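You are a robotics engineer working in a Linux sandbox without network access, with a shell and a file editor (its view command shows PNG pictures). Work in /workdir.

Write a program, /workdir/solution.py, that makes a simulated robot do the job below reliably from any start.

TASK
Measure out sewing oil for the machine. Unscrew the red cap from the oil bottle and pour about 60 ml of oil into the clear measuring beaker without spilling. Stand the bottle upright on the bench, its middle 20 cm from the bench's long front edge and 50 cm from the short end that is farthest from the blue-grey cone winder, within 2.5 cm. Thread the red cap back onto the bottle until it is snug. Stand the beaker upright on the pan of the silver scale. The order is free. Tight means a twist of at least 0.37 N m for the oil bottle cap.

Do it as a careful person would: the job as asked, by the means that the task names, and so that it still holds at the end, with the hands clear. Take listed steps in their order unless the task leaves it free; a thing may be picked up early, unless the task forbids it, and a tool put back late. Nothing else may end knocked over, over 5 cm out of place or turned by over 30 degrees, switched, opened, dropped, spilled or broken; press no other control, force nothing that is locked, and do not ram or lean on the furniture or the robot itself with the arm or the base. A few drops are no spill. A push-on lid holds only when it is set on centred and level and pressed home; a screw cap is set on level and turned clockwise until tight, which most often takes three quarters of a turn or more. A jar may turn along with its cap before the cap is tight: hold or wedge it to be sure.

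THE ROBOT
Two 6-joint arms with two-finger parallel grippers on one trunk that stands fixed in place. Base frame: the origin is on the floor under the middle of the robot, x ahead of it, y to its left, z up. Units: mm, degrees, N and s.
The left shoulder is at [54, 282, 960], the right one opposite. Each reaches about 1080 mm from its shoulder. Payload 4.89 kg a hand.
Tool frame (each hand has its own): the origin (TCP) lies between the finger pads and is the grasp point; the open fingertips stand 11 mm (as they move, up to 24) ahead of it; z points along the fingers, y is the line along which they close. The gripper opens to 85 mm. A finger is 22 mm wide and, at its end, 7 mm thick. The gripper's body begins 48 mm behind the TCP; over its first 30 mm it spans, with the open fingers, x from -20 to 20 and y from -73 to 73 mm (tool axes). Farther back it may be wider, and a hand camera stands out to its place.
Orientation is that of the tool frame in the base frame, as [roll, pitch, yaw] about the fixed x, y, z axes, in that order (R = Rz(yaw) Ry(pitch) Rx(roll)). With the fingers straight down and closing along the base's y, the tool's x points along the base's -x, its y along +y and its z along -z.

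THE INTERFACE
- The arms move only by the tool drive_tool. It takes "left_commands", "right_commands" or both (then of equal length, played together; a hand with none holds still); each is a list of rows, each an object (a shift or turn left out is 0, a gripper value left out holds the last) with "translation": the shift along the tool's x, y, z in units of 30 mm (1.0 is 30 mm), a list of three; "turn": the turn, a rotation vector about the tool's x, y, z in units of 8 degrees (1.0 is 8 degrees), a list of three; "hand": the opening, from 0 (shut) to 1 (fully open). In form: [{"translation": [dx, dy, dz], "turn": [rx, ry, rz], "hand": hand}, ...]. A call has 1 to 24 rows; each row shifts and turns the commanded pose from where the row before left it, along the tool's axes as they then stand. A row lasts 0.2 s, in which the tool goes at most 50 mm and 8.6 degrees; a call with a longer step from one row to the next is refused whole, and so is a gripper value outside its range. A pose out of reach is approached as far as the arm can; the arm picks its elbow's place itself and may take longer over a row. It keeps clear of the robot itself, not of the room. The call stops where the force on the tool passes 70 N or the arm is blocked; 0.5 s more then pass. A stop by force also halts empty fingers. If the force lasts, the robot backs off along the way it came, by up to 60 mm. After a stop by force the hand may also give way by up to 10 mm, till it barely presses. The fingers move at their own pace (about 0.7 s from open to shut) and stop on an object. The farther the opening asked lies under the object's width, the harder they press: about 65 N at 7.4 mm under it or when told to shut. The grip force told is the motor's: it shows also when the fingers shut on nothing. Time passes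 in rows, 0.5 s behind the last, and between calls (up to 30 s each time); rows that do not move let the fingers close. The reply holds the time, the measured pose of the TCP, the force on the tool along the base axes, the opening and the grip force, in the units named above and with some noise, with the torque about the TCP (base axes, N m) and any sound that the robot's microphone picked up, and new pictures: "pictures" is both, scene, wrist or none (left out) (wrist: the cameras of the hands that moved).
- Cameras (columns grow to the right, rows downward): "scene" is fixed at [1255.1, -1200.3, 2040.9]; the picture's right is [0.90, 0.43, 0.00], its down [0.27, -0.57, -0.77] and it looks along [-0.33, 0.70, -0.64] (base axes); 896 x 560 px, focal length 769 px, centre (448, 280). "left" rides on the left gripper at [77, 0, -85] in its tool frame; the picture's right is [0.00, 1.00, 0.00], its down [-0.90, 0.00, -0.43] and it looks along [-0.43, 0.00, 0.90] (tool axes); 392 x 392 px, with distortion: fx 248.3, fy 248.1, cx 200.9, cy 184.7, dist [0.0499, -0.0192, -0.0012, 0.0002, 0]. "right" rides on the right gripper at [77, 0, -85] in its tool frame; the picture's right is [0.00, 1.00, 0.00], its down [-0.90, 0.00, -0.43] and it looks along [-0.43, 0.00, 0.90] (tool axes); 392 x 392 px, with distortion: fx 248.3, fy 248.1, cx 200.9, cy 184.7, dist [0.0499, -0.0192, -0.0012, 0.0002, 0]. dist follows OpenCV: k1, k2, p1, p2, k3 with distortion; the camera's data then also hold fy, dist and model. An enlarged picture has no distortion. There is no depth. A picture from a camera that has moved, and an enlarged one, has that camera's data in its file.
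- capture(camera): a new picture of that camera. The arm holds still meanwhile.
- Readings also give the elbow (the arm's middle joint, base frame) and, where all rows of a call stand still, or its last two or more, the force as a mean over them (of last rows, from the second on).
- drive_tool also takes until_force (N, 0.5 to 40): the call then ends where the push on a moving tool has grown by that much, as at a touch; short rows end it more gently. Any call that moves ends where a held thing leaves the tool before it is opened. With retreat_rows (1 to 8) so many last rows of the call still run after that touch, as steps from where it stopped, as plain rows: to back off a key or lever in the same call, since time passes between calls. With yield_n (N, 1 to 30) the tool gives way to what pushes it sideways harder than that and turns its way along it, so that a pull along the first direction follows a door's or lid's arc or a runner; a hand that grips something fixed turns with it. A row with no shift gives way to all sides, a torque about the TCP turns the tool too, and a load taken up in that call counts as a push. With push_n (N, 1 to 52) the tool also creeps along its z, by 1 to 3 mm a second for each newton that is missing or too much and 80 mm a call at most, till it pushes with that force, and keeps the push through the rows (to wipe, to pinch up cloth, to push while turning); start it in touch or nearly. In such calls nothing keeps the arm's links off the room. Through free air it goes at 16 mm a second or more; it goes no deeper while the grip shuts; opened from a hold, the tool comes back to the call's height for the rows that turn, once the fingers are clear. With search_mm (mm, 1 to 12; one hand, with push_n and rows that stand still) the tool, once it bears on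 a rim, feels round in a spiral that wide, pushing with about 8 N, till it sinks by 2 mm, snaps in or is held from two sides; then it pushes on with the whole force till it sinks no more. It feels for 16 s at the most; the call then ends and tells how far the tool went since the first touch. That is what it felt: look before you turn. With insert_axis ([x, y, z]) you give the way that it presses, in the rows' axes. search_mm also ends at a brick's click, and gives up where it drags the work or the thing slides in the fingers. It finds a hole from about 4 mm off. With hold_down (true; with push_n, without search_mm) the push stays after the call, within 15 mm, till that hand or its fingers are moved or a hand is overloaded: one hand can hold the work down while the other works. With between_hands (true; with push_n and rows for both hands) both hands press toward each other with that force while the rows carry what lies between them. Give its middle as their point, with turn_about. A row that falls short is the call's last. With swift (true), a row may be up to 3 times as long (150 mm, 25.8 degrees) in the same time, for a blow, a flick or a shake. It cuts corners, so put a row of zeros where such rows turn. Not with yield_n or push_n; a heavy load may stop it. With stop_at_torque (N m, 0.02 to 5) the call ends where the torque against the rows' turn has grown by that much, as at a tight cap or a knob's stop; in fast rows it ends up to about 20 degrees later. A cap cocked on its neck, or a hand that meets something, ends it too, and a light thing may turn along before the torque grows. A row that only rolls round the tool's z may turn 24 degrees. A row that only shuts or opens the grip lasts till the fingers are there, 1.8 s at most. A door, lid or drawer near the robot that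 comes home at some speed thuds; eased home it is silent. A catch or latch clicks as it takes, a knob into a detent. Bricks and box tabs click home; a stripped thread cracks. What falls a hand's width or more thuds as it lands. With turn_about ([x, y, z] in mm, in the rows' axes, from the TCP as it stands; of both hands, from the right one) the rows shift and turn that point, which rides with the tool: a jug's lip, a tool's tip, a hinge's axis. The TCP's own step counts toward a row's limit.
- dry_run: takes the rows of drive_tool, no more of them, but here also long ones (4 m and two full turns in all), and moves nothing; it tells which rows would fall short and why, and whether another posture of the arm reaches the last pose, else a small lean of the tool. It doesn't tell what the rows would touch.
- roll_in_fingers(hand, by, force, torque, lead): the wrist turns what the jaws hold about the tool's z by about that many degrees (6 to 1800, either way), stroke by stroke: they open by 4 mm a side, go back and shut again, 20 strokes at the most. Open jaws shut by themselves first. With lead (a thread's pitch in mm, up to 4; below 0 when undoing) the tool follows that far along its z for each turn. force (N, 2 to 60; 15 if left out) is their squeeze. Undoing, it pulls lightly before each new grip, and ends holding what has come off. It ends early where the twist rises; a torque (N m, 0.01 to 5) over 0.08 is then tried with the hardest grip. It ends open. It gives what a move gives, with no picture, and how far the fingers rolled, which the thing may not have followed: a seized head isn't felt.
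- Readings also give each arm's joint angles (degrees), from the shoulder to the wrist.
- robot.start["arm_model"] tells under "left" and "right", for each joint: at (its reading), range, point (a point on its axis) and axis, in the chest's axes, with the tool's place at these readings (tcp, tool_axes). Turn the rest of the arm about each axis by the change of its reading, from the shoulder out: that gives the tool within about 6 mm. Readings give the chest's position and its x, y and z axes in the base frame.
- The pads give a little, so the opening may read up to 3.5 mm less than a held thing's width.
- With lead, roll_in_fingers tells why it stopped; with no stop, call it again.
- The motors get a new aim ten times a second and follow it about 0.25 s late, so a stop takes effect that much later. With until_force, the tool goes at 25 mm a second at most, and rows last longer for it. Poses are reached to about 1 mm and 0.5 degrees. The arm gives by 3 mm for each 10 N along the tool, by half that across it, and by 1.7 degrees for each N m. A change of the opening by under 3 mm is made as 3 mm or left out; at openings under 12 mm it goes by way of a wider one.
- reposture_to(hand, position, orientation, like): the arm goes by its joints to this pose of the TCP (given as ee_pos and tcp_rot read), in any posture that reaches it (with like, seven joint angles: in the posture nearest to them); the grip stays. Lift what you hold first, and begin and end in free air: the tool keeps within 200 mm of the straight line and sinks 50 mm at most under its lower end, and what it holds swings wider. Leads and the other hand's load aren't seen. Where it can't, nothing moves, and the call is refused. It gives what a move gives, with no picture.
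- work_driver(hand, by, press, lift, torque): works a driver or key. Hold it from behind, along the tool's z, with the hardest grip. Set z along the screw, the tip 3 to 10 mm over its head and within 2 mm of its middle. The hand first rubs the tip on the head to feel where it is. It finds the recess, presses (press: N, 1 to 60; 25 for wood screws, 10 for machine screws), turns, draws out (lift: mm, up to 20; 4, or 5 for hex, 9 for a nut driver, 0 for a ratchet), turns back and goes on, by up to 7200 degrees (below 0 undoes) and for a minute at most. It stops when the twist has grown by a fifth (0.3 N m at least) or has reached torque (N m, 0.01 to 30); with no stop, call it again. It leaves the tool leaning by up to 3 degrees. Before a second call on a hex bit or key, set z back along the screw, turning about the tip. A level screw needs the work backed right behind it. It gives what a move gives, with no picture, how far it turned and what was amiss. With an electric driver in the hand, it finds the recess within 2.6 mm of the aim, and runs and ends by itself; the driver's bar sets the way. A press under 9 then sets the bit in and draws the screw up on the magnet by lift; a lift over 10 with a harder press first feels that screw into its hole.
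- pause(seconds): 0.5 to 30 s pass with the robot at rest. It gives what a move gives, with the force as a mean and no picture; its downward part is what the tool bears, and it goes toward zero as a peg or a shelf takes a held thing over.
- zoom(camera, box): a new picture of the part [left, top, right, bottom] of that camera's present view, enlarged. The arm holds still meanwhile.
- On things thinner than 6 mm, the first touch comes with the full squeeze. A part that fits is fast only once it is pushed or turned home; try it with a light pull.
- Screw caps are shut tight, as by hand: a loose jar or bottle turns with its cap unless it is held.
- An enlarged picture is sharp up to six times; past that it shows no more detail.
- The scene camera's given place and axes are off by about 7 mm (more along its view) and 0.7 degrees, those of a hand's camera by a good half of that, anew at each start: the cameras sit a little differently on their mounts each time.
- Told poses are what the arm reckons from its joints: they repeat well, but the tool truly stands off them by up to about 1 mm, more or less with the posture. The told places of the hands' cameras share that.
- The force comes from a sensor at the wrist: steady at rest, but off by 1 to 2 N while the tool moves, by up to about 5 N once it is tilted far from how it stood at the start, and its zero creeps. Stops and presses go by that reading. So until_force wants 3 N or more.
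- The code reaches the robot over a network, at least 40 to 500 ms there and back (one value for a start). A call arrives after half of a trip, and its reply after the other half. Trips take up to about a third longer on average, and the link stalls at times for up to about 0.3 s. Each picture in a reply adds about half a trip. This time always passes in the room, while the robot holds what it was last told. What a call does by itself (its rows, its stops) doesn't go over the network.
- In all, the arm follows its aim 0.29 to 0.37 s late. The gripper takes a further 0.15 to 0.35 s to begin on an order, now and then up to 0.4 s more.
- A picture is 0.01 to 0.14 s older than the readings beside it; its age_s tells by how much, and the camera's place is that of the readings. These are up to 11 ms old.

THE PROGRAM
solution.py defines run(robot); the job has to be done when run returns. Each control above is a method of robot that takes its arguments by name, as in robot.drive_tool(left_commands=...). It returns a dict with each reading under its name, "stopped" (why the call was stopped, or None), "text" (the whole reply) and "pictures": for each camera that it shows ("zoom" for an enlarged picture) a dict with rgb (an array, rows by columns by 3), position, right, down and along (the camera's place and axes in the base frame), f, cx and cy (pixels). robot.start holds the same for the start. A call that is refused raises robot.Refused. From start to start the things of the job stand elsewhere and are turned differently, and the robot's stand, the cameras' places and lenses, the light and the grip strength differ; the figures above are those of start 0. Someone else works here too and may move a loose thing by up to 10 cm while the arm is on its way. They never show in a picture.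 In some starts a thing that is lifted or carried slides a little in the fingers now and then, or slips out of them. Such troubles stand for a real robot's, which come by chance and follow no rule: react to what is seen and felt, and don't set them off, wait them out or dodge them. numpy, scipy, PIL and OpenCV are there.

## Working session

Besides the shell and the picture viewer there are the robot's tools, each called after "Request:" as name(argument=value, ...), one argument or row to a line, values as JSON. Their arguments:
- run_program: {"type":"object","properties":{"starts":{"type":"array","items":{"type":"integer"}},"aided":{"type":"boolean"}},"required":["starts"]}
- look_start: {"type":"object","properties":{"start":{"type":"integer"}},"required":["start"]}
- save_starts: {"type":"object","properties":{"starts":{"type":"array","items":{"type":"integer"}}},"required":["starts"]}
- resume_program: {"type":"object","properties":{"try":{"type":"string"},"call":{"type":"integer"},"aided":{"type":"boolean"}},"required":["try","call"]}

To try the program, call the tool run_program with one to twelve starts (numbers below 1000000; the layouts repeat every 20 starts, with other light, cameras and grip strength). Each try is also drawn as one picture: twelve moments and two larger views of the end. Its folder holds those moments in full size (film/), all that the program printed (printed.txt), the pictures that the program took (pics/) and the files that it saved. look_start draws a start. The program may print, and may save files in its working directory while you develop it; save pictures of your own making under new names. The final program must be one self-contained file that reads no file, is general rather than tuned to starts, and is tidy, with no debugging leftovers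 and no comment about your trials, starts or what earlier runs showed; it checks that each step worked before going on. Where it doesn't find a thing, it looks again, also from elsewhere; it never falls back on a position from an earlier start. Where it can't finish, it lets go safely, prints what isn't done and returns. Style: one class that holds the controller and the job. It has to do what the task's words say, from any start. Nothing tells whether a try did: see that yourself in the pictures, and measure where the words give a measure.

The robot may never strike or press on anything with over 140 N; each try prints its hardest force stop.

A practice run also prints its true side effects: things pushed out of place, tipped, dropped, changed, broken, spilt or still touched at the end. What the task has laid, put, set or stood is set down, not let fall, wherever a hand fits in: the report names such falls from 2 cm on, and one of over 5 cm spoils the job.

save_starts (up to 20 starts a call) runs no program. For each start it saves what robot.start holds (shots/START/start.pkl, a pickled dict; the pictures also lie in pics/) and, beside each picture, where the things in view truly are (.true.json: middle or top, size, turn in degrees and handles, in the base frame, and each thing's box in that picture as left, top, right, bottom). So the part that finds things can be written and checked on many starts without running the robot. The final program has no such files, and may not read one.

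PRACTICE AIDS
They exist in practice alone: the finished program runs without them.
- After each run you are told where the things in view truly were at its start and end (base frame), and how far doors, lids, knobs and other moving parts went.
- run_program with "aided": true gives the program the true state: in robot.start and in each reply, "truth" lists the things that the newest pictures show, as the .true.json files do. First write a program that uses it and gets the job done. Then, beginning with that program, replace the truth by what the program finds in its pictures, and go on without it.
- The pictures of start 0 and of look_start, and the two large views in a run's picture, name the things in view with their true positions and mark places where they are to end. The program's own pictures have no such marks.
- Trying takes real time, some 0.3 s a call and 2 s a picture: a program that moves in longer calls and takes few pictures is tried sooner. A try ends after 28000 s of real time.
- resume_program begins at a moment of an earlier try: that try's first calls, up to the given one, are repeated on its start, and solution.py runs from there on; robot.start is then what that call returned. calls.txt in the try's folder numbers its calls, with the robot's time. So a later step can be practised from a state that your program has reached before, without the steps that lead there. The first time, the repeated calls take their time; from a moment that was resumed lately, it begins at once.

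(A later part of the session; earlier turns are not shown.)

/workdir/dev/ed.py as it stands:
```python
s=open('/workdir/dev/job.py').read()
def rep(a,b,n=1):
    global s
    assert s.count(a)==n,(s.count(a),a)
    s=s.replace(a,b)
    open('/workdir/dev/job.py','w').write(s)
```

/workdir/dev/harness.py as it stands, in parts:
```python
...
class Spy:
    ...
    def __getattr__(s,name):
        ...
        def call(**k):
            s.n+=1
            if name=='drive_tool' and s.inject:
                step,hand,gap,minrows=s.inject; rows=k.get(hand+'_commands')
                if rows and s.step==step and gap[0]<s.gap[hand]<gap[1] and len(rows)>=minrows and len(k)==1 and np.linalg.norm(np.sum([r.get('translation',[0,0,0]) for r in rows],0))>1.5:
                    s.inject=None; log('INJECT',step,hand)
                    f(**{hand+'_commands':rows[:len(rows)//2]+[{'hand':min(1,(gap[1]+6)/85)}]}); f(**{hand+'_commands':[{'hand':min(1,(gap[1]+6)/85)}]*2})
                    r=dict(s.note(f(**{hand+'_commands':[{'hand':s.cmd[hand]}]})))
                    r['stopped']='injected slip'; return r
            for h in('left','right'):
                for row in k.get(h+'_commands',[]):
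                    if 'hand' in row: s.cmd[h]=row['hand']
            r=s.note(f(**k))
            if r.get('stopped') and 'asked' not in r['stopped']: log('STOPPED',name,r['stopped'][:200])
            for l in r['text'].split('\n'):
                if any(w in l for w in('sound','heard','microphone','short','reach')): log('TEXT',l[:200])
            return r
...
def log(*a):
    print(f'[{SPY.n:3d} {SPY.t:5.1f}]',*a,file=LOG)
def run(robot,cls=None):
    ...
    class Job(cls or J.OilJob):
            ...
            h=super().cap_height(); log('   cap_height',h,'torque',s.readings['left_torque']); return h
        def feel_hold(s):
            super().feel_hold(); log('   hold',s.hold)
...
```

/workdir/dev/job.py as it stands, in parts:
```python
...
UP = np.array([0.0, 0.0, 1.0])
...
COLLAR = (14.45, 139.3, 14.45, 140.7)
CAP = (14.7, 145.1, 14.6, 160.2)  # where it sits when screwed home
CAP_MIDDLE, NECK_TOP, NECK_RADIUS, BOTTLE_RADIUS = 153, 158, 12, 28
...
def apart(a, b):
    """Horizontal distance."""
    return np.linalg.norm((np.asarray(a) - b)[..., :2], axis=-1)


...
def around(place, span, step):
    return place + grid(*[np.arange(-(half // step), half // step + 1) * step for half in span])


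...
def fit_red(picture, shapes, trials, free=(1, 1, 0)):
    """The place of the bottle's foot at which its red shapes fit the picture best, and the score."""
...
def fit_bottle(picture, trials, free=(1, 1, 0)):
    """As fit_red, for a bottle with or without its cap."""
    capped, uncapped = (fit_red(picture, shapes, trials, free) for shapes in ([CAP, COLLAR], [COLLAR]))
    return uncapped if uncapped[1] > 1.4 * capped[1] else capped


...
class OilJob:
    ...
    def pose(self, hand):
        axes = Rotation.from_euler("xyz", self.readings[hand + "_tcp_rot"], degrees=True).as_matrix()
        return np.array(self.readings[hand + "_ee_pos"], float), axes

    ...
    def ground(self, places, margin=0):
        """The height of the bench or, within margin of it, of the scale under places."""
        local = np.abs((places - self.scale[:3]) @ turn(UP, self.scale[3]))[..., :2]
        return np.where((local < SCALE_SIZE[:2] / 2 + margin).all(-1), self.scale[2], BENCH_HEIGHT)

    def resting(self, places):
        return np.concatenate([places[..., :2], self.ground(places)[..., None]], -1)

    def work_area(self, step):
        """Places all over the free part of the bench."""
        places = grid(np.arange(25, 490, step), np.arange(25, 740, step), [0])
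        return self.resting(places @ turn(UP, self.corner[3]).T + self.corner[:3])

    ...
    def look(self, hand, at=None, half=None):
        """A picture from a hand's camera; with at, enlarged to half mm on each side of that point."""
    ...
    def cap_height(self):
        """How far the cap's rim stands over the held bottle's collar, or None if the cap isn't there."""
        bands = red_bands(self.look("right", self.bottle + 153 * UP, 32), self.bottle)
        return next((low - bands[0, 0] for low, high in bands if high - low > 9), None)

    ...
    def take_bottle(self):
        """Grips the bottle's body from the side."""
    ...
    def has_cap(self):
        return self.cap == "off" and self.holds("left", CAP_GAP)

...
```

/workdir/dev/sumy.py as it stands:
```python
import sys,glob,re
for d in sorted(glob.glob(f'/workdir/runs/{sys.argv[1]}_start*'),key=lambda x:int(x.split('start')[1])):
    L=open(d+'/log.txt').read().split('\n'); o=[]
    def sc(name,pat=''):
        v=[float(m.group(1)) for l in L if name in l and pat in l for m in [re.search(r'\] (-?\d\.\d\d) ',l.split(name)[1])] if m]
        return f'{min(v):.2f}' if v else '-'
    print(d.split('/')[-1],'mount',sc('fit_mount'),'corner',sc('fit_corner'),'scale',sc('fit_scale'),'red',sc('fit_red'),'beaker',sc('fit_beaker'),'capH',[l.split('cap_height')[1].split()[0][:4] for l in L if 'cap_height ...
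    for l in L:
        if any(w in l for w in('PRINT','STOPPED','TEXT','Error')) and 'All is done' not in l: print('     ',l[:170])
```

View /workdir/dev/v.png

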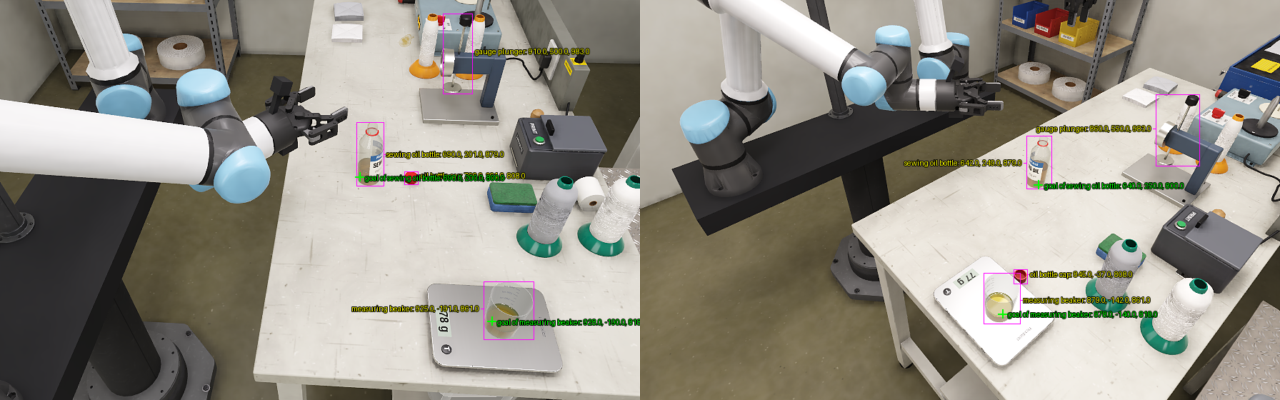

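```bash
cd /workdir/dev; cat > e2.py <<'EOF'
from ed import rep
rep('''CAP = (14.7, 145.1, 14.6, 160.2)  # where it sits when screwed home
''','''CAP = (14.7, 145.1, 14.6, 160.2)  # where it sits when screwed home
LOOSE_CAP = (14.7, 147.9, 14.6, 163.0)
''')
rep('''def fit_bottle(picture, trials, free=(1, 1, 0)):
    """As fit_red, for a bottle with or without its cap."""
    capped, uncapped = (fit_red(picture, shapes, trials, free) for shapes in ([CAP, COLLAR], [COLLAR]))
    return uncapped if uncapped[1] > 1.4 * capped[1] else capped


''','')
rep('''    def find_bottle(self, hand):
        place, score = fit_bottle(self.look(hand), self.work_area(4))
        if score > 0.12:
            picture = self.look(hand, place + CAP_MIDDLE * UP, 50)
            place, score = fit_bottle(picture, around(place, (12, 12, 0), 2))
''','''    def fit_bottle(self, picture, trials, free=(1, 1, 0)):
        """As fit_red, with the red shapes that the bottle has at present. A lost cap may lie on its neck."""
        if self.cap == "snug":
            return fit_red(picture, [CAP, COLLAR], trials, free)
        uncapped = fit_red(picture, [COLLAR], trials, free)
        if self.has_cap():
            return uncapped
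        capped = fit_red(picture, [LOOSE_CAP, COLLAR], trials, free)
        return uncapped if uncapped[1] > 1.4 * capped[1] else capped

    def find_bottle(self, hand):
        place, score = self.fit_bottle(self.look(hand), self.work_area(4))
        if score > 0.12:
            picture = self.look(hand, place + CAP_MIDDLE * UP, 50)
            place, score = self.fit_bottle(picture, around(place, (12, 12, 0), 2))
''')
rep('''        picture = self.look("right")
        for span, step in ((14, 2), (135, 3)):
            place, score = fit_bottle(picture, around(expected, (span, span, 0), step), (1, 1, 1))
            if score > 0.3 and abs(place[2] - self.ground(place)) < 12:
                return self.resting(place)
        return None
''','''        for moved in (False, True):
            if moved:
                expected, _ = self.fit_bottle(self.look("right"), around(expected, (135, 135, 0), 3))
            picture = self.look("right", expected + CAP_MIDDLE * UP, 45)
            place, score = self.fit_bottle(picture, around(expected, (20, 20, 4), 2), (1, 1, 1))
            if score > 0.3 and abs(place[2] - self.ground(place)) < 12:
                return self.resting(place)
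        return None
''')
rep('''self.bottle, score = fit_bottle(''','''self.bottle, score = self.fit_bottle(''')
rep('''
    def find_cap(self):
        """Looks whether the cap, having left the hand, lies on the held bottle's neck."""
        if self.cap_height() is None:
            raise RuntimeError("the cap isn't on the bottle")
        self.cap = "loose"
''','')
rep('''(self.cap == "off" and not self.has_cap(), self.find_cap),
                          ''','')
rep('''        if place is None or apart(place, self.bottle) > 12:
            self.bottle = place
''','''        if place is None or apart(place, self.bottle) > 12:
            self.bottle = place
        if place is not None and self.cap == "off" and not self.has_cap() and self.cap_height() is not None:
            self.cap = "loose"
''')
rep('''"""Lets go of the standing bottle and sees where it is."""''','''"""Lets go of the standing bottle and sees where it is, and whether a lost cap lies on it."""''')
rep('''over the held bottle's collar''','''over the bottle's collar''')
EOF
python e2.py; python -c "import job"; echo "{5:('unscrew','left',(25,34),2),17:('unscrew','left',(25,34),2),16:('pour','right',(46,60),5),3:('unscrew','left',(25,34),2)}" > inject.txt
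```

```text
(no output)
```

Request:
run_program(
  starts=[5,3,16,8,48,68],
  aided=true,
)

```text
start 5: the program ran to its end; ended at 375 s after 244 calls; force stops 0; side effects: none; picture: runs/022_start5/film.png
truly, at the start (base frame, mm): sewing oil bottle middle [892.0, 126.0, 879.0], turned 179.0 degrees; measuring beaker middle [926.0, -23.0, 843.0], turned -137.0 degrees; work bench top top [770.0, 450.0, 800.0], turned -90.0 degrees; bench scale pan top [978.0, -190.0, 818.0], turned -90.0 degrees; bench scale tare button middle [874.0, -245.0, 819.0], slid to -0.0 (shut 0.0, open 2.0); thickness gauge needle middle [926.0, 497.0, 935.0], turned to 298.8 degrees (shut -5.0, open 305.0); gauge plunger middle [960.0, 500.0, 983.0], slid to 49.8 (shut 0.0, open 50.0); oil bottle cap middle [892.0, 126.0, 953.0], turned 179.0 degrees
truly, at the end (base frame, mm): sewing oil bottle middle [740.0, 198.0, 879.0], turned 178.0 degrees; measuring beaker middle [978.0, -190.0, 861.0], turned -148.0 degrees; work bench top top [770.0, 450.0, 800.0], turned -90.0 degrees; bench scale pan top [978.0, -190.0, 818.0], turned -90.0 degrees; oil bottle cap middle [740.0, 198.0, 954.0], turned -45.0 degrees; gauge plunger middle [960.0, 500.0, 983.0], slid to 49.8 (shut 0.0, open 50.0)
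truly, parts that move: bench scale tare button slides from 0 (shut) to 2 (open) mm: -0 at the start, -0 to -0 on the way, -0 at the end; thickness gauge needle turns from -5 (shut) to 305 (open) degrees: 298.8 at the start, 298.8 to 298.8 on the way, 298.8 at the end; gauge plunger slides from 0 (shut) to 50 (open) mm: 49.8 at the start, 49.8 to 49.8 on the way, 49.8 at the end; print button slides from 0 (shut) to 5 (open) mm: -0 at the start, -0 to -0 on the way, -0 at the end; printer lid turns from 0 (shut) to 105 (open) degrees: -0 at the start, -0 to -0 on the way, -0 at the end
unscrew: the left arm was stopped: injected slip
Poured 53 g of oil. All is done.

start 3: the program ran to its end; ended at 269 s after 235 calls; force stops 0; side effects: none; picture: runs/022_start3/film.png
truly, at the start (base frame, mm): sewing oil bottle middle [803.0, 59.0, 879.0], turned 8.0 degrees; measuring beaker middle [706.0, -13.0, 843.0], turned 132.0 degrees; work bench top top [720.0, 450.0, 800.0], turned -90.0 degrees; bench scale pan top [928.0, -190.0, 818.0], turned -90.0 degrees; oil bottle cap middle [803.0, 59.0, 953.0], turned 8.0 degrees
truly, at the end (base frame, mm): sewing oil bottle middle [690.0, 201.0, 879.0], turned 20.0 degrees; measuring beaker middle [928.0, -186.0, 861.0], turned 116.0 degrees; work bench top top [720.0, 450.0, 800.0], turned -90.0 degrees; bench scale pan top [928.0, -190.0, 818.0], turned -90.0 degrees; oil bottle cap middle [690.0, 201.0, 954.0], turned 141.0 degrees; gauge plunger middle [910.0, 500.0, 983.0], slid to 49.8 (shut 0.0, open 50.0)
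truly, parts that move: bench scale tare button slides from 0 (shut) to 2 (open) mm: -0 at the start, -0 to -0 on the way, -0 at the end; gauge plunger slides from 0 (shut) to 50 (open) mm: 49.8 at the start, 49.8 to 49.8 on the way, 49.8 at the end; printer lid turns from 0 (shut) to 105 (open) degrees: -0 at the start, -0 to -0 on the way, -0 at the end; thickness gauge needle turns from -5 (shut) to 305 (open) degrees: 298.8 at the start, 298.8 to 298.8 on the way, 298.8 at the end
unscrew: the left arm was stopped: injected slip
Poured 52 g of oil. All is done.

start 16: the program ran to its end; ended at 271 s after 203 calls; force stops 0; side effects: none; picture: runs/022_start16/film.png
truly, at the start (base frame, mm): sewing oil bottle middle [786.0, 76.0, 879.0], turned -179.0 degrees; measuring beaker middle [536.0, -108.0, 843.0], turned -137.0 degrees; work bench top top [670.0, 450.0, 800.0], turned -90.0 degrees; bench scale pan top [878.0, -190.0, 818.0], turned -90.0 degrees; oil bottle cap middle [786.0, 76.0, 953.0], turned -179.0 degrees; thickness gauge needle middle [826.0, 497.0, 935.0], turned to 298.8 degrees (shut -5.0, open 305.0); gauge plunger middle [860.0, 500.0, 983.0], slid to 49.8 (shut 0.0, open 50.0)
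truly, at the end (base frame, mm): sewing oil bottle middle [641.0, 200.0, 879.0], turned -177.0 degrees; measuring beaker middle [874.0, -189.0, 861.0], turned -154.0 degrees; work bench top top [670.0, 450.0, 800.0], turned -90.0 degrees; bench scale pan top [878.0, -190.0, 818.0], turned -90.0 degrees; oil bottle cap middle [641.0, 200.0, 954.0], turned -120.0 degrees; gauge plunger middle [860.0, 500.0, 983.0], slid to 49.8 (shut 0.0, open 50.0)
truly, parts that move: thickness gauge needle turns from -5 (shut) to 305 (open) degrees: 298.8 at the start, 298.8 to 298.8 on the way, 298.8 at the end; gauge plunger slides from 0 (shut) to 50 (open) mm: 49.8 at the start, 49.8 to 49.8 on the way, 49.8 at the end; bench scale tare button slides from 0 (shut) to 2 (open) mm: -0 at the start, -0 to -0 on the way, -0 at the end; print button slides from 0 (shut) to 5 (open) mm: -0 at the start, -0 to -0 on the way, -0 at the end; printer lid turns from 0 (shut) to 105 (open) degrees: -0 at the start, -0 to -0 on the way, -0 at the end
pour: the right arm was stopped: injected slip
Poured 52 g of oil. All is done.

start 8: the program ran to its end; ended at 225 s after 187 calls; force stops 0; side effects: none; picture: runs/022_start8/film.png
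truly, at the start (base frame, mm): sewing oil bottle middle [816.0, 56.0, 879.0], turned 90.0 degrees; measuring beaker middle [663.0, 65.0, 843.0], turned 22.0 degrees; work bench top top [770.0, 450.0, 800.0], turned -90.0 degrees; bench scale pan top [978.0, -190.0, 818.0], turned -90.0 degrees; oil bottle cap middle [816.0, 56.0, 953.0], turned 90.0 degrees
truly, at the end (base frame, mm): sewing oil bottle middle [738.0, 199.0, 879.0], turned 101.0 degrees; measuring beaker middle [971.0, -192.0, 861.0], turned -1.0 degrees; work bench top top [770.0, 450.0, 800.0], turned -90.0 degrees; bench scale pan top [978.0, -190.0, 818.0], turned -90.0 degrees; oil bottle cap middle [738.0, 199.0, 954.0], turned 153.0 degrees; gauge plunger middle [960.0, 500.0, 983.0], slid to 49.8 (shut 0.0, open 50.0)
truly, parts that move: bench scale tare button slides from 0 (shut) to 2 (open) mm: -0 at the start, -0 to -0 on the way, -0 at the end; gauge plunger slides from 0 (shut) to 50 (open) mm: 49.8 at the start, 49.8 to 49.8 on the way, 49.8 at the end; print button slides from 0 (shut) to 5 (open) mm: -0 at the start, -0 to -0 on the way, -0 at the end; thickness gauge needle turns from -5 (shut) to 305 (open) degrees: 298.8 at the start, 298.8 to 298.8 on the way, 298.8 at the end
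place_beaker: the beaker isn't where it was
Poured 53 g of oil. All is done.

start 48: the program ran to its end; ended at 194 s after 162 calls; force stops 0; side effects: none; picture: runs/022_start48/film.png
truly, at the start (base frame, mm): sewing oil bottle middle [816.0, 56.0, 879.0], turned 91.0 degrees; measuring beaker middle [663.0, 65.0, 843.0], turned 22.0 degrees; work bench top top [770.0, 450.0, 800.0], turned -90.0 degrees; bench scale pan top [978.0, -190.0, 818.0], turned -90.0 degrees
truly, at the end (base frame, mm): sewing oil bottle middle [738.0, 201.0, 879.0], turned 100.0 degrees; measuring beaker middle [978.0, -191.0, 861.0], turned -4.0 degrees; work bench top top [770.0, 450.0, 800.0], turned -90.0 degrees; bench scale pan top [978.0, -190.0, 818.0], turned -90.0 degrees; oil bottle cap middle [738.0, 201.0, 954.0], turned 162.0 degrees; gauge plunger middle [960.0, 500.0, 983.0], slid to 49.8 (shut 0.0, open 50.0)
truly, parts that move: bench scale tare button slides from 0 (shut) to 2 (open) mm: -0 at the start, -0 to -0 on the way, -0 at the end; gauge plunger slides from 0 (shut) to 50 (open) mm: 49.8 at the start, 49.8 to 49.8 on the way, 49.8 at the end; print button slides from 0 (shut) to 5 (open) mm: -0 at the start, -0 to -0 on the way, -0 at the end; printer lid turns from 0 (shut) to 105 (open) degrees: -0 at the start, -0 to -0 on the way, -0 at the end; thickness gauge needle turns from -5 (shut) to 305 (open) degrees: 298.8 at the start, 298.8 to 298.8 on the way, 298.8 at the end
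Poured 51 g of oil. All is done.

start 68: the program ran to its end; ended at 208 s after 173 calls; force stops 0; side effects: none; picture: runs/022_start68/film.png
truly, at the start (base frame, mm): sewing oil bottle middle [816.0, 56.0, 879.0], turned 91.0 degrees; measuring beaker middle [663.0, 65.0, 843.0], turned 22.0 degrees; work bench top top [770.0, 450.0, 800.0], turned -90.0 degrees; bench scale pan top [978.0, -190.0, 818.0], turned -90.0 degrees
truly, at the end (base frame, mm): sewing oil bottle middle [736.0, 198.0, 879.0], turned 96.0 degrees; measuring beaker middle [973.0, -193.0, 861.0], turned -11.0 degrees; work bench top top [770.0, 450.0, 800.0], turned -90.0 degrees; bench scale pan top [978.0, -190.0, 818.0], turned -90.0 degrees; oil bottle cap middle [736.0, 198.0, 954.0], turned 162.0 degrees; gauge plunger middle [960.0, 500.0, 983.0], slid to 49.8 (shut 0.0, open 50.0)
truly, parts that move: bench scale tare button slides from 0 (shut) to 2 (open) mm: -0 at the start, -0 to -0 on the way, -0 at the end; gauge plunger slides from 0 (shut) to 50 (open) mm: 49.8 at the start, 49.8 to 49.8 on the way, 49.8 at the end; print button slides from 0 (shut) to 5 (open) mm: -0 at the start, -0 to -0 on the way, -0 at the end; thickness gauge needle turns from -5 (shut) to 305 (open) degrees: 298.8 at the start, 298.8 to 298.8 on the way, 298.8 at the end
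/workdir/dev/harness.py:63: RuntimeWarning: invalid value encountered in arccos
  wrap('read_display',lambda a,o:f'{o} tilt {np.degrees(np.arccos(job.pose("right")[1][2,0])):.1f}')
Poured 53 g of oil. All is done.
```

```bash
cd /workdir; python dev/sumy.py 022; for s in 8 48 16; do grep -A7 "STEP take_bottle" runs/022_start$s/log.txt | cut -c1-130; done; grep -A2 "STEP release" runs/022_start*/log.txt | grep fit_red | cut -c1-150
```

```text
022_start3 mount 0.68 corner 0.97 scale 0.84 red 0.40 beaker 0.51 capH ['8.0', '5.09', '5.20'] steps sr fn pa tk sa us ce tk tg us pu sa rc rl is ce 
      [ 74  87.5] PRINT unscrew: the left arm was stopped: injected slip
022_start5 mount 0.76 corner 0.98 scale 0.87 red 0.38 beaker 0.62 capH ['8.09', '5.10', '5.30'] steps sr fn pa tk sa us ce tk tg us pu sa tk sa rc rl is ce 
      [ 75 118.2] PRINT unscrew: the left arm was stopped: injected slip
022_start8 mount 0.78 corner 0.98 scale 0.84 red 0.47 beaker 0.06 capH ['5.30'] steps sr fn pa ce fn pa tk sa us pu sa rc rl is ce 
      [ 33  32.1] PRINT place_beaker: the beaker isn't where it was
022_start16 mount 0.74 corner 0.98 scale 0.78 red 0.15 beaker 0.58 capH ['5.29'] steps sr fn pa tk sa us pu ce tk sa pu sa rc rl is ce 
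      [ 89 123.5] PRINT pour: the right arm was stopped: injected slip
022_start48 mount 0.77 corner 0.98 scale 0.81 red 0.47 beaker 0.63 capH ['5.19'] steps sr fn pa tk sa us pu sa rc rl is ce 
022_start68 mount 0.68 corner 0.96 scale 0.82 red 0.49 beaker 0.58 capH ['5.20'] steps sr fn pa tk sa us pu sa rc rl is ce 
[ 56  59.2] STEP take_bottle
[ 60  66.4]     fit_red p23 cap+collar [809.9  51.  805.7] 0.72 err[bottle] [-6.1 -5.   5.7] (0.1s)
[ 62  67.9]     fit_red p24 cap+collar [811.6  52.  803.8] 0.76 err[bottle] [-4.4 -4.   3.8] (0.1s)
[ 64  69.5]     fit_red p25 cap+collar [813.1  52.9 803.2] 0.71 err[bottle] [-2.9 -3.1  3.2] (0.1s)
[ 66  71.2]     fit_red p26 cap+collar [814.6  53.6 802.1] 0.64 err[bottle] [-1.4 -2.4  2.1] (0.1s)
[ 67  73.7]    grip right 0 52.5 74.8
[ 68  73.7]     fit_red p27 cap+collar [817.5  54.  802.1] 0.62 err[bottle] [-0.5 -2.   2.1] (0.1s)
[ 68  73.7]    hold [-83.5   0.8   4.1]
[ 41  46.5] STEP take_bottle
[ 45  53.8]     fit_red p18 cap+collar [810.2  52.  800.9] 0.73 err[bottle] [-5.8 -4.   0.9] (0.1s)
[ 47  55.4]     fit_red p19 cap+collar [812.7  53.2 799.9] 0.78 err[bottle] [-3.3 -2.8 -0.1] (0.1s)
[ 49  56.9]     fit_red p20 cap+collar [814.   54.3 800.3] 0.68 err[bottle] [-2.  -1.7  0.3] (0.1s)
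[ 51  58.7]     fit_red p21 cap+collar [815.4  55.2 800. ] 0.65 err[bottle] [-0.6 -0.8  0. ] (0.1s)
[ 52  61.3]    grip right 0 52.8 59.3
[ 53  61.3]     fit_red p22 cap+collar [816.5  55.6 800.3] 0.64 err[bottle] [ 0.5 -0.4  0.3] (0.1s)
[ 53  61.3]    hold [-85.3   0.2   3.2]
[ 50  58.3] STEP take_bottle
[ 54  66.1]     fit_red p22 cap+collar [779.8  72.2 804.1] 0.73 err[bottle] [-6.2 -3.8  4.1] (0.1s)
[ 56  68.0]     fit_red p23 cap+collar [782.5  73.9 802.4] 0.79 err[bottle] [-3.5 -2.1  2.4] (0.1s)
[ 58  69.9]     fit_red p24 cap+collar [784.2  74.7 802.2] 0.70 err[bottle] [-1.8 -1.3  2.2] (0.1s)
[ 60  71.9]     fit_red p25 cap+collar [784.3  75.4 801.6] 0.67 err[bottle] [-1.7 -0.6  1.6] (0.1s)
[ 61  74.8]    grip right 0 52.4 64.8
[ 62  74.8]     fit_red p26 cap+collar [786.   76.2 801.6] 0.64 err[bottle] [-1.   0.2  1.6] (0.1s)
[ 62  74.8]    hold [-84.2  -0.5   2.8]
--
[ 94 130.9] STEP take_bottle
[ 98 137.6]     fit_red p35 collar [698.8 -91.1 805. ] 0.75 err[bottle] [-7.2 -4.1  5. ] (0.1s)
[100 139.5]     fit_red p36 collar [702.3 -89.1 802.8] 0.78 err[bottle] [-3.7 -2.1  2.8] (0.1s)
[102 141.3]     fit_red p37 collar [701.9 -89.1 802.4] 0.73 err[bottle] [-4.1 -2.1  2.4] (0.1s)
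[104 143.3]     fit_red p38 collar [703.5 -88.1 802.3] 0.73 err[bottle] [-2.5 -1.1  2.3] (0.0s)
[105 146.1]    grip right 0 52.0 60.3
[106 146.1]     fit_red p39 collar [707.5 -85.7 801.3] 0.73 err[bottle] [0.5 1.3 1.3] (0.0s)
[106 146.1]    hold [-84.9  -0.8   6.3]
runs/022_start16/log.txt-[197 261.9]     fit_red p70 cap+collar [637.3 196.7 802.2] 0.80 err[bottle] [-3.7 -3.3  2.2] (0.1s)
runs/022_start3/log.txt-[229 261.1]     fit_red p75 cap+collar [686.8 197.5 800.6] 0.74 err[bottle] [-3.2 -3.5  0.6] (0.1s)
runs/022_start48/log.txt-[158 185.8]     fit_red p56 cap+collar [734.9 196.6 800.1] 0.80 err[bottle] [-3.1 -4.4  0.1] (0.1s)
runs/022_start5/log.txt-[238 365.2]     fit_red p77 cap+collar [735.7 195.  801.4] 0.80 err[bottle] [-4.3 -3.   1.4] (0.1s)
runs/022_start68/log.txt-[169 199.0]     fit_red p61 cap+collar [731.9 193.  801.8] 0.79 err[bottle] [-4.1 -5.   1.8] (0.1s)
runs/022_start8/log.txt-[183 217.1]     fit_red p65 cap+collar [733.6 193.5 803.9] 0.83 err[bottle] [-4.4 -5.5  3.9] (0.1s)
```

```bash
cd /workdir/dev; python - <<'EOF'
s=open('harness.py').read()
s=s.replace("if name=='drive_tool' and s.inject:","if name=='drive_tool' and s.inject and s.inject[0]!='perturb':")
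s=s.replace("""        def feel_hold(s):""","""        def take_bottle(s):
            if SPY.inject and SPY.inject[0]=='perturb':
                s.bottle=s.bottle+np.r_[SPY.inject[1:],0]; SPY.inject=None; log('PERTURB')
            super().take_bottle()
        def feel_hold(s):""")
s=s.replace('np.arccos(job.pose("right")[1][2,0])','np.arccos(min(1,job.pose("right")[1][2,0]))')
open('harness.py','w').write(s)
EOF
echo "{1:('perturb',70,60),4:('perturb',-90,-30),6:('perturb',50,-85),9:('perturb',-45,85),11:('perturb',25,10)}" > inject.txt
```

```text
(no output)
```

Request:
run_program(
  starts=[1,4,6,9,11,32,33,34,35,36,37,38],
  aided=true,
)

```text
start 1: the program ran to its end; ended at 25 s after 24 calls; force stops 0; side effects: none; picture: runs/023_start1/film.png
truly, at the start (base frame, mm): sewing oil bottle middle [775.0, 145.0, 879.0], turned 91.0 degrees; measuring beaker middle [869.0, 170.0, 843.0], turned -123.0 degrees; work bench top top [770.0, 500.0, 800.0], turned -90.0 degrees; bench scale pan top [978.0, -140.0, 818.0], turned -90.0 degrees; oil bottle cap middle [775.0, 145.0, 953.0], turned 91.0 degrees; bench scale tare button middle [874.0, -195.0, 819.0], slid to -0.0 (shut 0.0, open 2.0)
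truly, at the end (base frame, mm): sewing oil bottle middle [775.0, 145.0, 879.0], turned 91.0 degrees; measuring beaker middle [869.0, 170.0, 843.0], turned -123.0 degrees; work bench top top [770.0, 500.0, 800.0], turned -90.0 degrees; bench scale pan top [978.0, -140.0, 818.0], turned -90.0 degrees; oil bottle cap middle [775.0, 145.0, 953.0], turned 91.0 degrees; gauge plunger middle [960.0, 550.0, 983.0], slid to 49.8 (shut 0.0, open 50.0); bench scale tare button middle [874.0, -195.0, 819.0], slid to -0.0 (shut 0.0, open 2.0)
truly, parts that move: bench scale tare button slides from 0 (shut) to 2 (open) mm: -0 at the start, -0 to -0 on the way, -0 at the end; gauge plunger slides from 0 (shut) to 50 (open) mm: 49.8 at the start, 49.8 to 49.8 on the way, 49.8 at the end
place_beaker: there is no room to take the bottle
place_beaker: there is no room to take the bottle
place_beaker: there is no room to take the bottle
place_beaker: there is no room to take the bottle
take_bottle: there is no room to take the bottle
take_bottle: there is no room to take the bottle
take_bottle: there is no room to take the bottle
take_bottle: there is no room to take the bottle
Poured 0 g of oil. Not done: stand the beaker on the scale; pour 60 ml of oil; stand the bottle in its place.

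start 4: the program ran to its end; ended at 229 s after 166 calls; force stops 0; side effects: none; picture: runs/023_start4/film.png
truly, at the start (base frame, mm): sewing oil bottle middle [778.0, 126.0, 879.0], turned 28.0 degrees; measuring beaker middle [551.0, -236.0, 843.0], turned 137.0 degrees; work bench top top [720.0, 450.0, 800.0], turned -90.0 degrees; bench scale pan top [928.0, -190.0, 818.0], turned -90.0 degrees; oil bottle cap middle [778.0, 126.0, 953.0], turned 28.0 degrees
truly, at the end (base frame, mm): sewing oil bottle middle [692.0, 201.0, 879.0], turned 33.0 degrees; measuring beaker middle [925.0, -187.0, 861.0], turned 132.0 degrees; work bench top top [720.0, 450.0, 800.0], turned -90.0 degrees; bench scale pan top [928.0, -190.0, 818.0], turned -90.0 degrees; oil bottle cap middle [692.0, 201.0, 954.0], turned 86.0 degrees; gauge plunger middle [910.0, 500.0, 983.0], slid to 49.8 (shut 0.0, open 50.0)
truly, parts that move: bench scale tare button slides from 0 (shut) to 2 (open) mm: -0 at the start, -0 to -0 on the way, -0 at the end; gauge plunger slides from 0 (shut) to 50 (open) mm: 49.8 at the start, 49.8 to 49.8 on the way, 49.8 at the end; print button slides from 0 (shut) to 5 (open) mm: -0 at the start, -0 to -0 on the way, -0 at the end; printer lid turns from 0 (shut) to 105 (open) degrees: -0 at the start, -0 to -0 on the way, -0 at the end; thickness gauge needle turns from -5 (shut) to 305 (open) degrees: 298.8 at the start, 298.8 to 298.8 on the way, 298.8 at the end
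take_bottle: the bottle isn't where it was
Poured 51 g of oil. All is done.

start 6: the program ran to its end; ended at 223 s after 175 calls; force stops 0; side effects: none; picture: runs/023_start6/film.png
truly, at the start (base frame, mm): sewing oil bottle middle [867.0, 59.0, 879.0], turned -96.0 degrees; measuring beaker middle [653.0, -172.0, 843.0], turned 154.0 degrees; work bench top top [770.0, 450.0, 800.0], turned -90.0 degrees; bench scale pan top [978.0, -190.0, 818.0], turned -90.0 degrees; oil bottle cap middle [867.0, 59.0, 953.0], turned -96.0 degrees
truly, at the end (base frame, mm): sewing oil bottle middle [741.0, 198.0, 879.0], turned -85.0 degrees; measuring beaker middle [979.0, -191.0, 861.0], turned 145.0 degrees; work bench top top [770.0, 450.0, 800.0], turned -90.0 degrees; bench scale pan top [978.0, -190.0, 818.0], turned -90.0 degrees; oil bottle cap middle [741.0, 198.0, 954.0], turned -32.0 degrees; gauge plunger middle [960.0, 500.0, 983.0], slid to 49.8 (shut 0.0, open 50.0)
truly, parts that move: bench scale tare button slides from 0 (shut) to 2 (open) mm: -0 at the start, -0 to -0 on the way, -0 at the end; gauge plunger slides from 0 (shut) to 50 (open) mm: 49.8 at the start, 49.8 to 49.8 on the way, 49.8 at the end; print button slides from 0 (shut) to 5 (open) mm: -0 at the start, -0 to -0 on the way, -0 at the end; printer lid turns from 0 (shut) to 105 (open) degrees: -0 at the start, -0 to -0 on the way, -0 at the end; thickness gauge needle turns from -5 (shut) to 305 (open) degrees: 298.8 at the start, 298.8 to 298.8 on the way, 298.8 at the end
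take_bottle: the bottle isn't where it was
Poured 52 g of oil. All is done.

start 9: the program ran to its end; ended at 233 s after 198 calls; force stops 0; side effects: none; picture: runs/023_start9/film.png
truly, at the start (base frame, mm): sewing oil bottle middle [853.0, 109.0, 879.0], turned 27.0 degrees; measuring beaker middle [639.0, -49.0, 843.0], turned -5.0 degrees; work bench top top [770.0, 450.0, 800.0], turned -90.0 degrees; bench scale pan top [978.0, -190.0, 818.0], turned -90.0 degrees
truly, at the end (base frame, mm): sewing oil bottle middle [739.0, 198.0, 879.0], turned 28.0 degrees; measuring beaker middle [976.0, -188.0, 861.0], turned -27.0 degrees; work bench top top [770.0, 450.0, 800.0], turned -90.0 degrees; bench scale pan top [978.0, -190.0, 818.0], turned -90.0 degrees; oil bottle cap middle [739.0, 198.0, 954.0], turned 84.0 degrees; gauge plunger middle [960.0, 500.0, 983.0], slid to 49.8 (shut 0.0, open 50.0)
truly, parts that move: bench scale tare button slides from 0 (shut) to 2 (open) mm: -0 at the start, -0 to -0 on the way, -0 at the end; gauge plunger slides from 0 (shut) to 50 (open) mm: 49.8 at the start, 49.8 to 49.8 on the way, 49.8 at the end; print button slides from 0 (shut) to 5 (open) mm: -0 at the start, -0 to -0 on the way, -0 at the end; printer lid turns from 0 (shut) to 105 (open) degrees: -0 at the start, -0 to -0 on the way, -0 at the end; thickness gauge needle turns from -5 (shut) to 305 (open) degrees: 298.8 at the start, 298.8 to 298.8 on the way, 298.8 at the end
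place_beaker: the beaker isn't in the right hand
take_bottle: the bottle isn't where it was
Poured 51 g of oil. All is done.

start 11: the program ran to its end; ended at 264 s after 169 calls; force stops 0; side effects: none; picture: runs/023_start11/film.png
truly, at the start (base frame, mm): sewing oil bottle middle [713.0, 102.0, 879.0], turned 160.0 degrees; measuring beaker middle [827.0, 53.0, 843.0], turned 99.0 degrees; work bench top top [720.0, 450.0, 800.0], turned -90.0 degrees; bench scale pan top [928.0, -190.0, 818.0], turned -90.0 degrees; oil bottle cap middle [713.0, 102.0, 953.0], turned 160.0 degrees; thickness gauge needle middle [876.0, 497.0, 935.0], turned to 298.8 degrees (shut -5.0, open 305.0); gauge plunger middle [910.0, 500.0, 983.0], slid to 49.8 (shut 0.0, open 50.0)
truly, at the end (base frame, mm): sewing oil bottle middle [691.0, 195.0, 879.0], turned 167.0 degrees; measuring beaker middle [930.0, -191.0, 861.0], turned 20.0 degrees; work bench top top [720.0, 450.0, 800.0], turned -90.0 degrees; bench scale pan top [928.0, -190.0, 818.0], turned -90.0 degrees; oil bottle cap middle [691.0, 195.0, 954.0], turned -141.0 degrees; gauge plunger middle [910.0, 500.0, 983.0], slid to 49.8 (shut 0.0, open 50.0)
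truly, parts that move: thickness gauge needle turns from -5 (shut) to 305 (open) degrees: 298.8 at the start, 298.8 to 298.8 on the way, 298.8 at the end; gauge plunger slides from 0 (shut) to 50 (open) mm: 49.8 at the start, 49.8 to 49.8 on the way, 49.8 at the end; bench scale tare button slides from 0 (shut) to 2 (open) mm: -0 at the start, -0 to -0 on the way, -0 at the end; print button slides from 0 (shut) to 5 (open) mm: -0 at the start, -0 to -0 on the way, -0 at the end; printer lid turns from 0 (shut) to 105 (open) degrees: -0 at the start, -0 to -0 on the way, -0 at the end
take_bottle: the bottle isn't where it was
Poured 53 g of oil. All is done.

start 32: the program ran to its end; ended at 216 s after 172 calls; force stops 0; side effects: none; picture: runs/023_start32/film.png
truly, at the start (base frame, mm): sewing oil bottle middle [841.0, 22.0, 879.0], turned 115.0 degrees; measuring beaker middle [604.0, -210.0, 843.0], turned -133.0 degrees; work bench top top [720.0, 400.0, 800.0], turned -90.0 degrees; bench scale pan top [928.0, -240.0, 818.0], turned -90.0 degrees; oil bottle cap middle [841.0, 22.0, 953.0], turned 115.0 degrees; bench scale tare button middle [824.0, -295.0, 819.0], slid to -0.0 (shut 0.0, open 2.0)
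truly, at the end (base frame, mm): sewing oil bottle middle [689.0, 147.0, 879.0], turned 128.0 degrees; measuring beaker middle [926.0, -241.0, 861.0], turned -142.0 degrees; work bench top top [720.0, 400.0, 800.0], turned -90.0 degrees; bench scale pan top [928.0, -240.0, 818.0], turned -90.0 degrees; oil bottle cap middle [689.0, 147.0, 954.0], turned -176.0 degrees; gauge plunger middle [910.0, 450.0, 983.0], slid to 49.8 (shut 0.0, open 50.0)
truly, parts that move: bench scale tare button slides from 0 (shut) to 2 (open) mm: -0 at the start, -0 to -0 on the way, -0 at the end; gauge plunger slides from 0 (shut) to 50 (open) mm: 49.8 at the start, 49.8 to 49.8 on the way, 49.8 at the end; print button slides from 0 (shut) to 5 (open) mm: -0 at the start, -0 to -0 on the way, -0 at the end; printer lid turns from 0 (shut) to 105 (open) degrees: -0 at the start, -0 to -0 on the way, -0 at the end; thickness gauge needle turns from -5 (shut) to 305 (open) degrees: 298.8 at the start, 298.8 to 298.8 on the way, 298.8 at the end
Poured 52 g of oil. All is done.

start 33: the program ran to its end; ended at 196 s after 173 calls; force stops 0; side effects: none; picture: runs/023_start33/film.png
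truly, at the start (base frame, mm): sewing oil bottle middle [786.0, 82.0, 879.0], turned -136.0 degrees; measuring beaker middle [909.0, 39.0, 843.0], turned -81.0 degrees; work bench top top [770.0, 450.0, 800.0], turned -90.0 degrees; bench scale pan top [978.0, -190.0, 818.0], turned -90.0 degrees; oil bottle cap middle [786.0, 82.0, 953.0], turned -136.0 degrees
truly, at the end (base frame, mm): sewing oil bottle middle [740.0, 202.0, 879.0], turned -124.0 degrees; measuring beaker middle [980.0, -188.0, 861.0], turned -144.0 degrees; work bench top top [770.0, 450.0, 800.0], turned -90.0 degrees; bench scale pan top [978.0, -190.0, 818.0], turned -90.0 degrees; oil bottle cap middle [740.0, 202.0, 954.0], turned -74.0 degrees; gauge plunger middle [960.0, 500.0, 983.0], slid to 49.8 (shut 0.0, open 50.0)
truly, parts that move: bench scale tare button slides from 0 (shut) to 2 (open) mm: -0 at the start, -0 to -0 on the way, -0 at the end; gauge plunger slides from 0 (shut) to 50 (open) mm: 49.8 at the start, 49.8 to 49.8 on the way, 49.8 at the end; print button slides from 0 (shut) to 5 (open) mm: -0 at the start, -0 to -0 on the way, -0 at the end; printer lid turns from 0 (shut) to 105 (open) degrees: -0 at the start, -0 to -0 on the way, -0 at the end; thickness gauge needle turns from -5 (shut) to 305 (open) degrees: 298.8 at the start, 298.8 to 298.8 on the way, 298.8 at the end
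Poured 54 g of oil. All is done.

start 34: the program ran to its end; ended at 292 s after 192 calls; force stops 0; side effects: none; picture: runs/023_start34/film.png
truly, at the start (base frame, mm): sewing oil bottle middle [679.0, 183.0, 879.0], turned -127.0 degrees; measuring beaker middle [734.0, 65.0, 843.0], turned -163.0 degrees; work bench top top [670.0, 500.0, 800.0], turned -90.0 degrees; bench scale pan top [878.0, -140.0, 818.0], turned -90.0 degrees; oil bottle cap middle [679.0, 183.0, 953.0], turned -127.0 degrees; gauge plunger middle [860.0, 550.0, 983.0], slid to 49.8 (shut 0.0, open 50.0); thickness gauge needle middle [826.0, 547.0, 935.0], turned to 298.8 degrees (shut -5.0, open 305.0); bench scale tare button middle [774.0, -195.0, 819.0], slid to -0.0 (shut 0.0, open 2.0); bench scale middle [860.0, -140.0, 809.0], turned -90.0 degrees
truly, at the end (base frame, mm): sewing oil bottle middle [646.0, 256.0, 879.0], turned -116.0 degrees; measuring beaker middle [878.0, -140.0, 861.0], turned -178.0 degrees; work bench top top [670.0, 500.0, 800.0], turned -90.0 degrees; bench scale pan top [878.0, -140.0, 818.0], turned -90.0 degrees; oil bottle cap middle [646.0, 256.0, 954.0], turned -78.0 degrees; gauge plunger middle [860.0, 550.0, 983.0], slid to 49.8 (shut 0.0, open 50.0)
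truly, parts that move: gauge plunger slides from 0 (shut) to 50 (open) mm: 49.8 at the start, 49.8 to 49.8 on the way, 49.8 at the end; thickness gauge needle turns from -5 (shut) to 305 (open) degrees: 298.8 at the start, 298.8 to 298.8 on the way, 298.8 at the end; bench scale tare button slides from 0 (shut) to 2 (open) mm: -0 at the start, -0 to -0 on the way, -0 at the end; print button slides from 0 (shut) to 5 (open) mm: -0 at the start, -0 to -0 on the way, -0 at the end
place_beaker: the beaker isn't where it was
Poured 51 g of oil. All is done.

start 35: the program ran to its end; ended at 212 s after 182 calls; force stops 0; side effects: none; picture: runs/023_start35/film.png
truly, at the start (base frame, mm): sewing oil bottle middle [731.0, 77.0, 879.0], turned -71.0 degrees; measuring beaker middle [838.0, -14.0, 843.0], turned 160.0 degrees; bench scale pan top [928.0, -240.0, 818.0], turned -90.0 degrees; oil bottle cap middle [731.0, 77.0, 953.0], turned -71.0 degrees
truly, at the end (base frame, mm): sewing oil bottle middle [692.0, 151.0, 879.0], turned -63.0 degrees; measuring beaker middle [922.0, -239.0, 861.0], turned 114.0 degrees; work bench top top [720.0, 400.0, 800.0], turned -90.0 degrees; bench scale pan top [928.0, -240.0, 818.0], turned -90.0 degrees; oil bottle cap middle [692.0, 151.0, 954.0], turned -18.0 degrees; gauge plunger middle [910.0, 450.0, 983.0], slid to 49.8 (shut 0.0, open 50.0)
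truly, parts that move: bench scale tare button slides from 0 (shut) to 2 (open) mm: -0 at the start, -0 to -0 on the way, -0 at the end; gauge plunger slides from 0 (shut) to 50 (open) mm: 49.8 at the start, 49.8 to 49.8 on the way, 49.8 at the end; print button slides from 0 (shut) to 5 (open) mm: -0 at the start, -0 to -0 on the way, -0 at the end; printer lid turns from 0 (shut) to 105 (open) degrees: -0 at the start, -0 to -0 on the way, -0 at the end; thickness gauge needle turns from -5 (shut) to 305 (open) degrees: 298.8 at the start, 298.8 to 298.8 on the way, 298.8 at the end
Poured 51 g of oil. All is done.

start 36: the program ran to its end; ended at 273 s after 171 calls; force stops 0; side effects: none; picture: runs/023_start36/film.png
truly, at the start (base frame, mm): sewing oil bottle middle [786.0, 76.0, 879.0], turned -179.0 degrees; measuring beaker middle [536.0, -108.0, 843.0], turned -137.0 degrees; work bench top top [670.0, 450.0, 800.0], turned -90.0 degrees; bench scale pan top [878.0, -190.0, 818.0], turned -90.0 degrees; bench scale tare button middle [774.0, -245.0, 819.0], slid to -0.0 (shut 0.0, open 2.0); oil bottle cap middle [786.0, 76.0, 953.0], turned -179.0 degrees
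truly, at the end (base frame, mm): sewing oil bottle middle [638.0, 198.0, 879.0], turned -166.0 degrees; measuring beaker middle [876.0, -190.0, 861.0], turned -148.0 degrees; work bench top top [670.0, 450.0, 800.0], turned -90.0 degrees; bench scale pan top [878.0, -190.0, 818.0], turned -90.0 degrees; oil bottle cap middle [638.0, 198.0, 954.0], turned -113.0 degrees; gauge plunger middle [860.0, 500.0, 983.0], slid to 49.8 (shut 0.0, open 50.0)
truly, parts that move: bench scale tare button slides from 0 (shut) to 2 (open) mm: -0 at the start, -0 to -0 on the way, -0 at the end; gauge plunger slides from 0 (shut) to 50 (open) mm: 49.8 at the start, 49.8 to 49.8 on the way, 49.8 at the end; print button slides from 0 (shut) to 5 (open) mm: -0 at the start, -0 to -0 on the way, -0 at the end; printer lid turns from 0 (shut) to 105 (open) degrees: -0 at the start, -0 to -0 on the way, -0 at the end; thickness gauge needle turns from -5 (shut) to 305 (open) degrees: 298.8 at the start, 298.8 to 298.8 on the way, 298.8 at the end
place_beaker: the beaker isn't where it was
Poured 52 g of oil. All is done.

start 37: the program ran to its end; ended at 230 s after 205 calls; force stops 0; side effects: none; picture: runs/023_start37/film.png
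truly, at the start (base frame, mm): sewing oil bottle middle [705.0, 102.0, 879.0], turned 74.0 degrees; measuring beaker middle [564.0, -199.0, 843.0], turned 171.0 degrees; work bench top top [720.0, 450.0, 800.0], turned -90.0 degrees; bench scale pan top [928.0, -190.0, 818.0], turned -90.0 degrees; oil bottle cap middle [705.0, 102.0, 953.0], turned 74.0 degrees
truly, at the end (base frame, mm): sewing oil bottle middle [697.0, 205.0, 879.0], turned 89.0 degrees; measuring beaker middle [927.0, -190.0, 861.0], turned 168.0 degrees; work bench top top [720.0, 450.0, 800.0], turned -90.0 degrees; bench scale pan top [928.0, -190.0, 818.0], turned -90.0 degrees; oil bottle cap middle [697.0, 205.0, 954.0], turned 138.0 degrees; gauge plunger middle [910.0, 500.0, 983.0], slid to 49.8 (shut 0.0, open 50.0)
truly, parts that move: bench scale tare button slides from 0 (shut) to 2 (open) mm: -0 at the start, -0 to -0 on the way, -0 at the end; gauge plunger slides from 0 (shut) to 50 (open) mm: 49.8 at the start, 49.8 to 49.8 on the way, 49.8 at the end; print button slides from 0 (shut) to 5 (open) mm: -0 at the start, -0 to -0 on the way, -0 at the end; thickness gauge needle turns from -5 (shut) to 305 (open) degrees: 298.8 at the start, 298.8 to 298.8 on the way, 298.8 at the end
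place_beaker: the beaker isn't where it was
Poured 52 g of oil. All is done.

start 38: the program ran to its end; ended at 195 s after 170 calls; force stops 0; side effects: none; picture: runs/023_start38/film.png
truly, at the start (base frame, mm): sewing oil bottle middle [714.0, 154.0, 879.0], turned -32.0 degrees; measuring beaker middle [663.0, -25.0, 843.0], turned -73.0 degrees; work bench top top [670.0, 500.0, 800.0], turned -90.0 degrees; bench scale pan top [878.0, -140.0, 818.0], turned -90.0 degrees; oil bottle cap middle [714.0, 154.0, 953.0], turned -32.0 degrees
truly, at the end (base frame, mm): sewing oil bottle middle [641.0, 252.0, 879.0], turned -25.0 degrees; measuring beaker middle [877.0, -136.0, 861.0], turned -86.0 degrees; work bench top top [670.0, 500.0, 800.0], turned -90.0 degrees; bench scale pan top [878.0, -140.0, 818.0], turned -90.0 degrees; oil bottle cap middle [641.0, 252.0, 954.0], turned 28.0 degrees; gauge plunger middle [860.0, 550.0, 983.0], slid to 49.8 (shut 0.0, open 50.0)
truly, parts that move: bench scale tare button slides from 0 (shut) to 2 (open) mm: -0 at the start, -0 to -0 on the way, -0 at the end; gauge plunger slides from 0 (shut) to 50 (open) mm: 49.8 at the start, 49.8 to 49.8 on the way, 49.8 at the end; print button slides from 0 (shut) to 5 (open) mm: -0 at the start, -0 to -0 on the way, -0 at the end; printer lid turns from 0 (shut) to 105 (open) degrees: -0 at the start, -0 to -0 on the way, -0 at the end; thickness gauge needle turns from -5 (shut) to 305 (open) degrees: 298.8 at the start, 298.8 to 298.8 on the way, 298.8 at the end
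Poured 53 g of oil. All is done.
```

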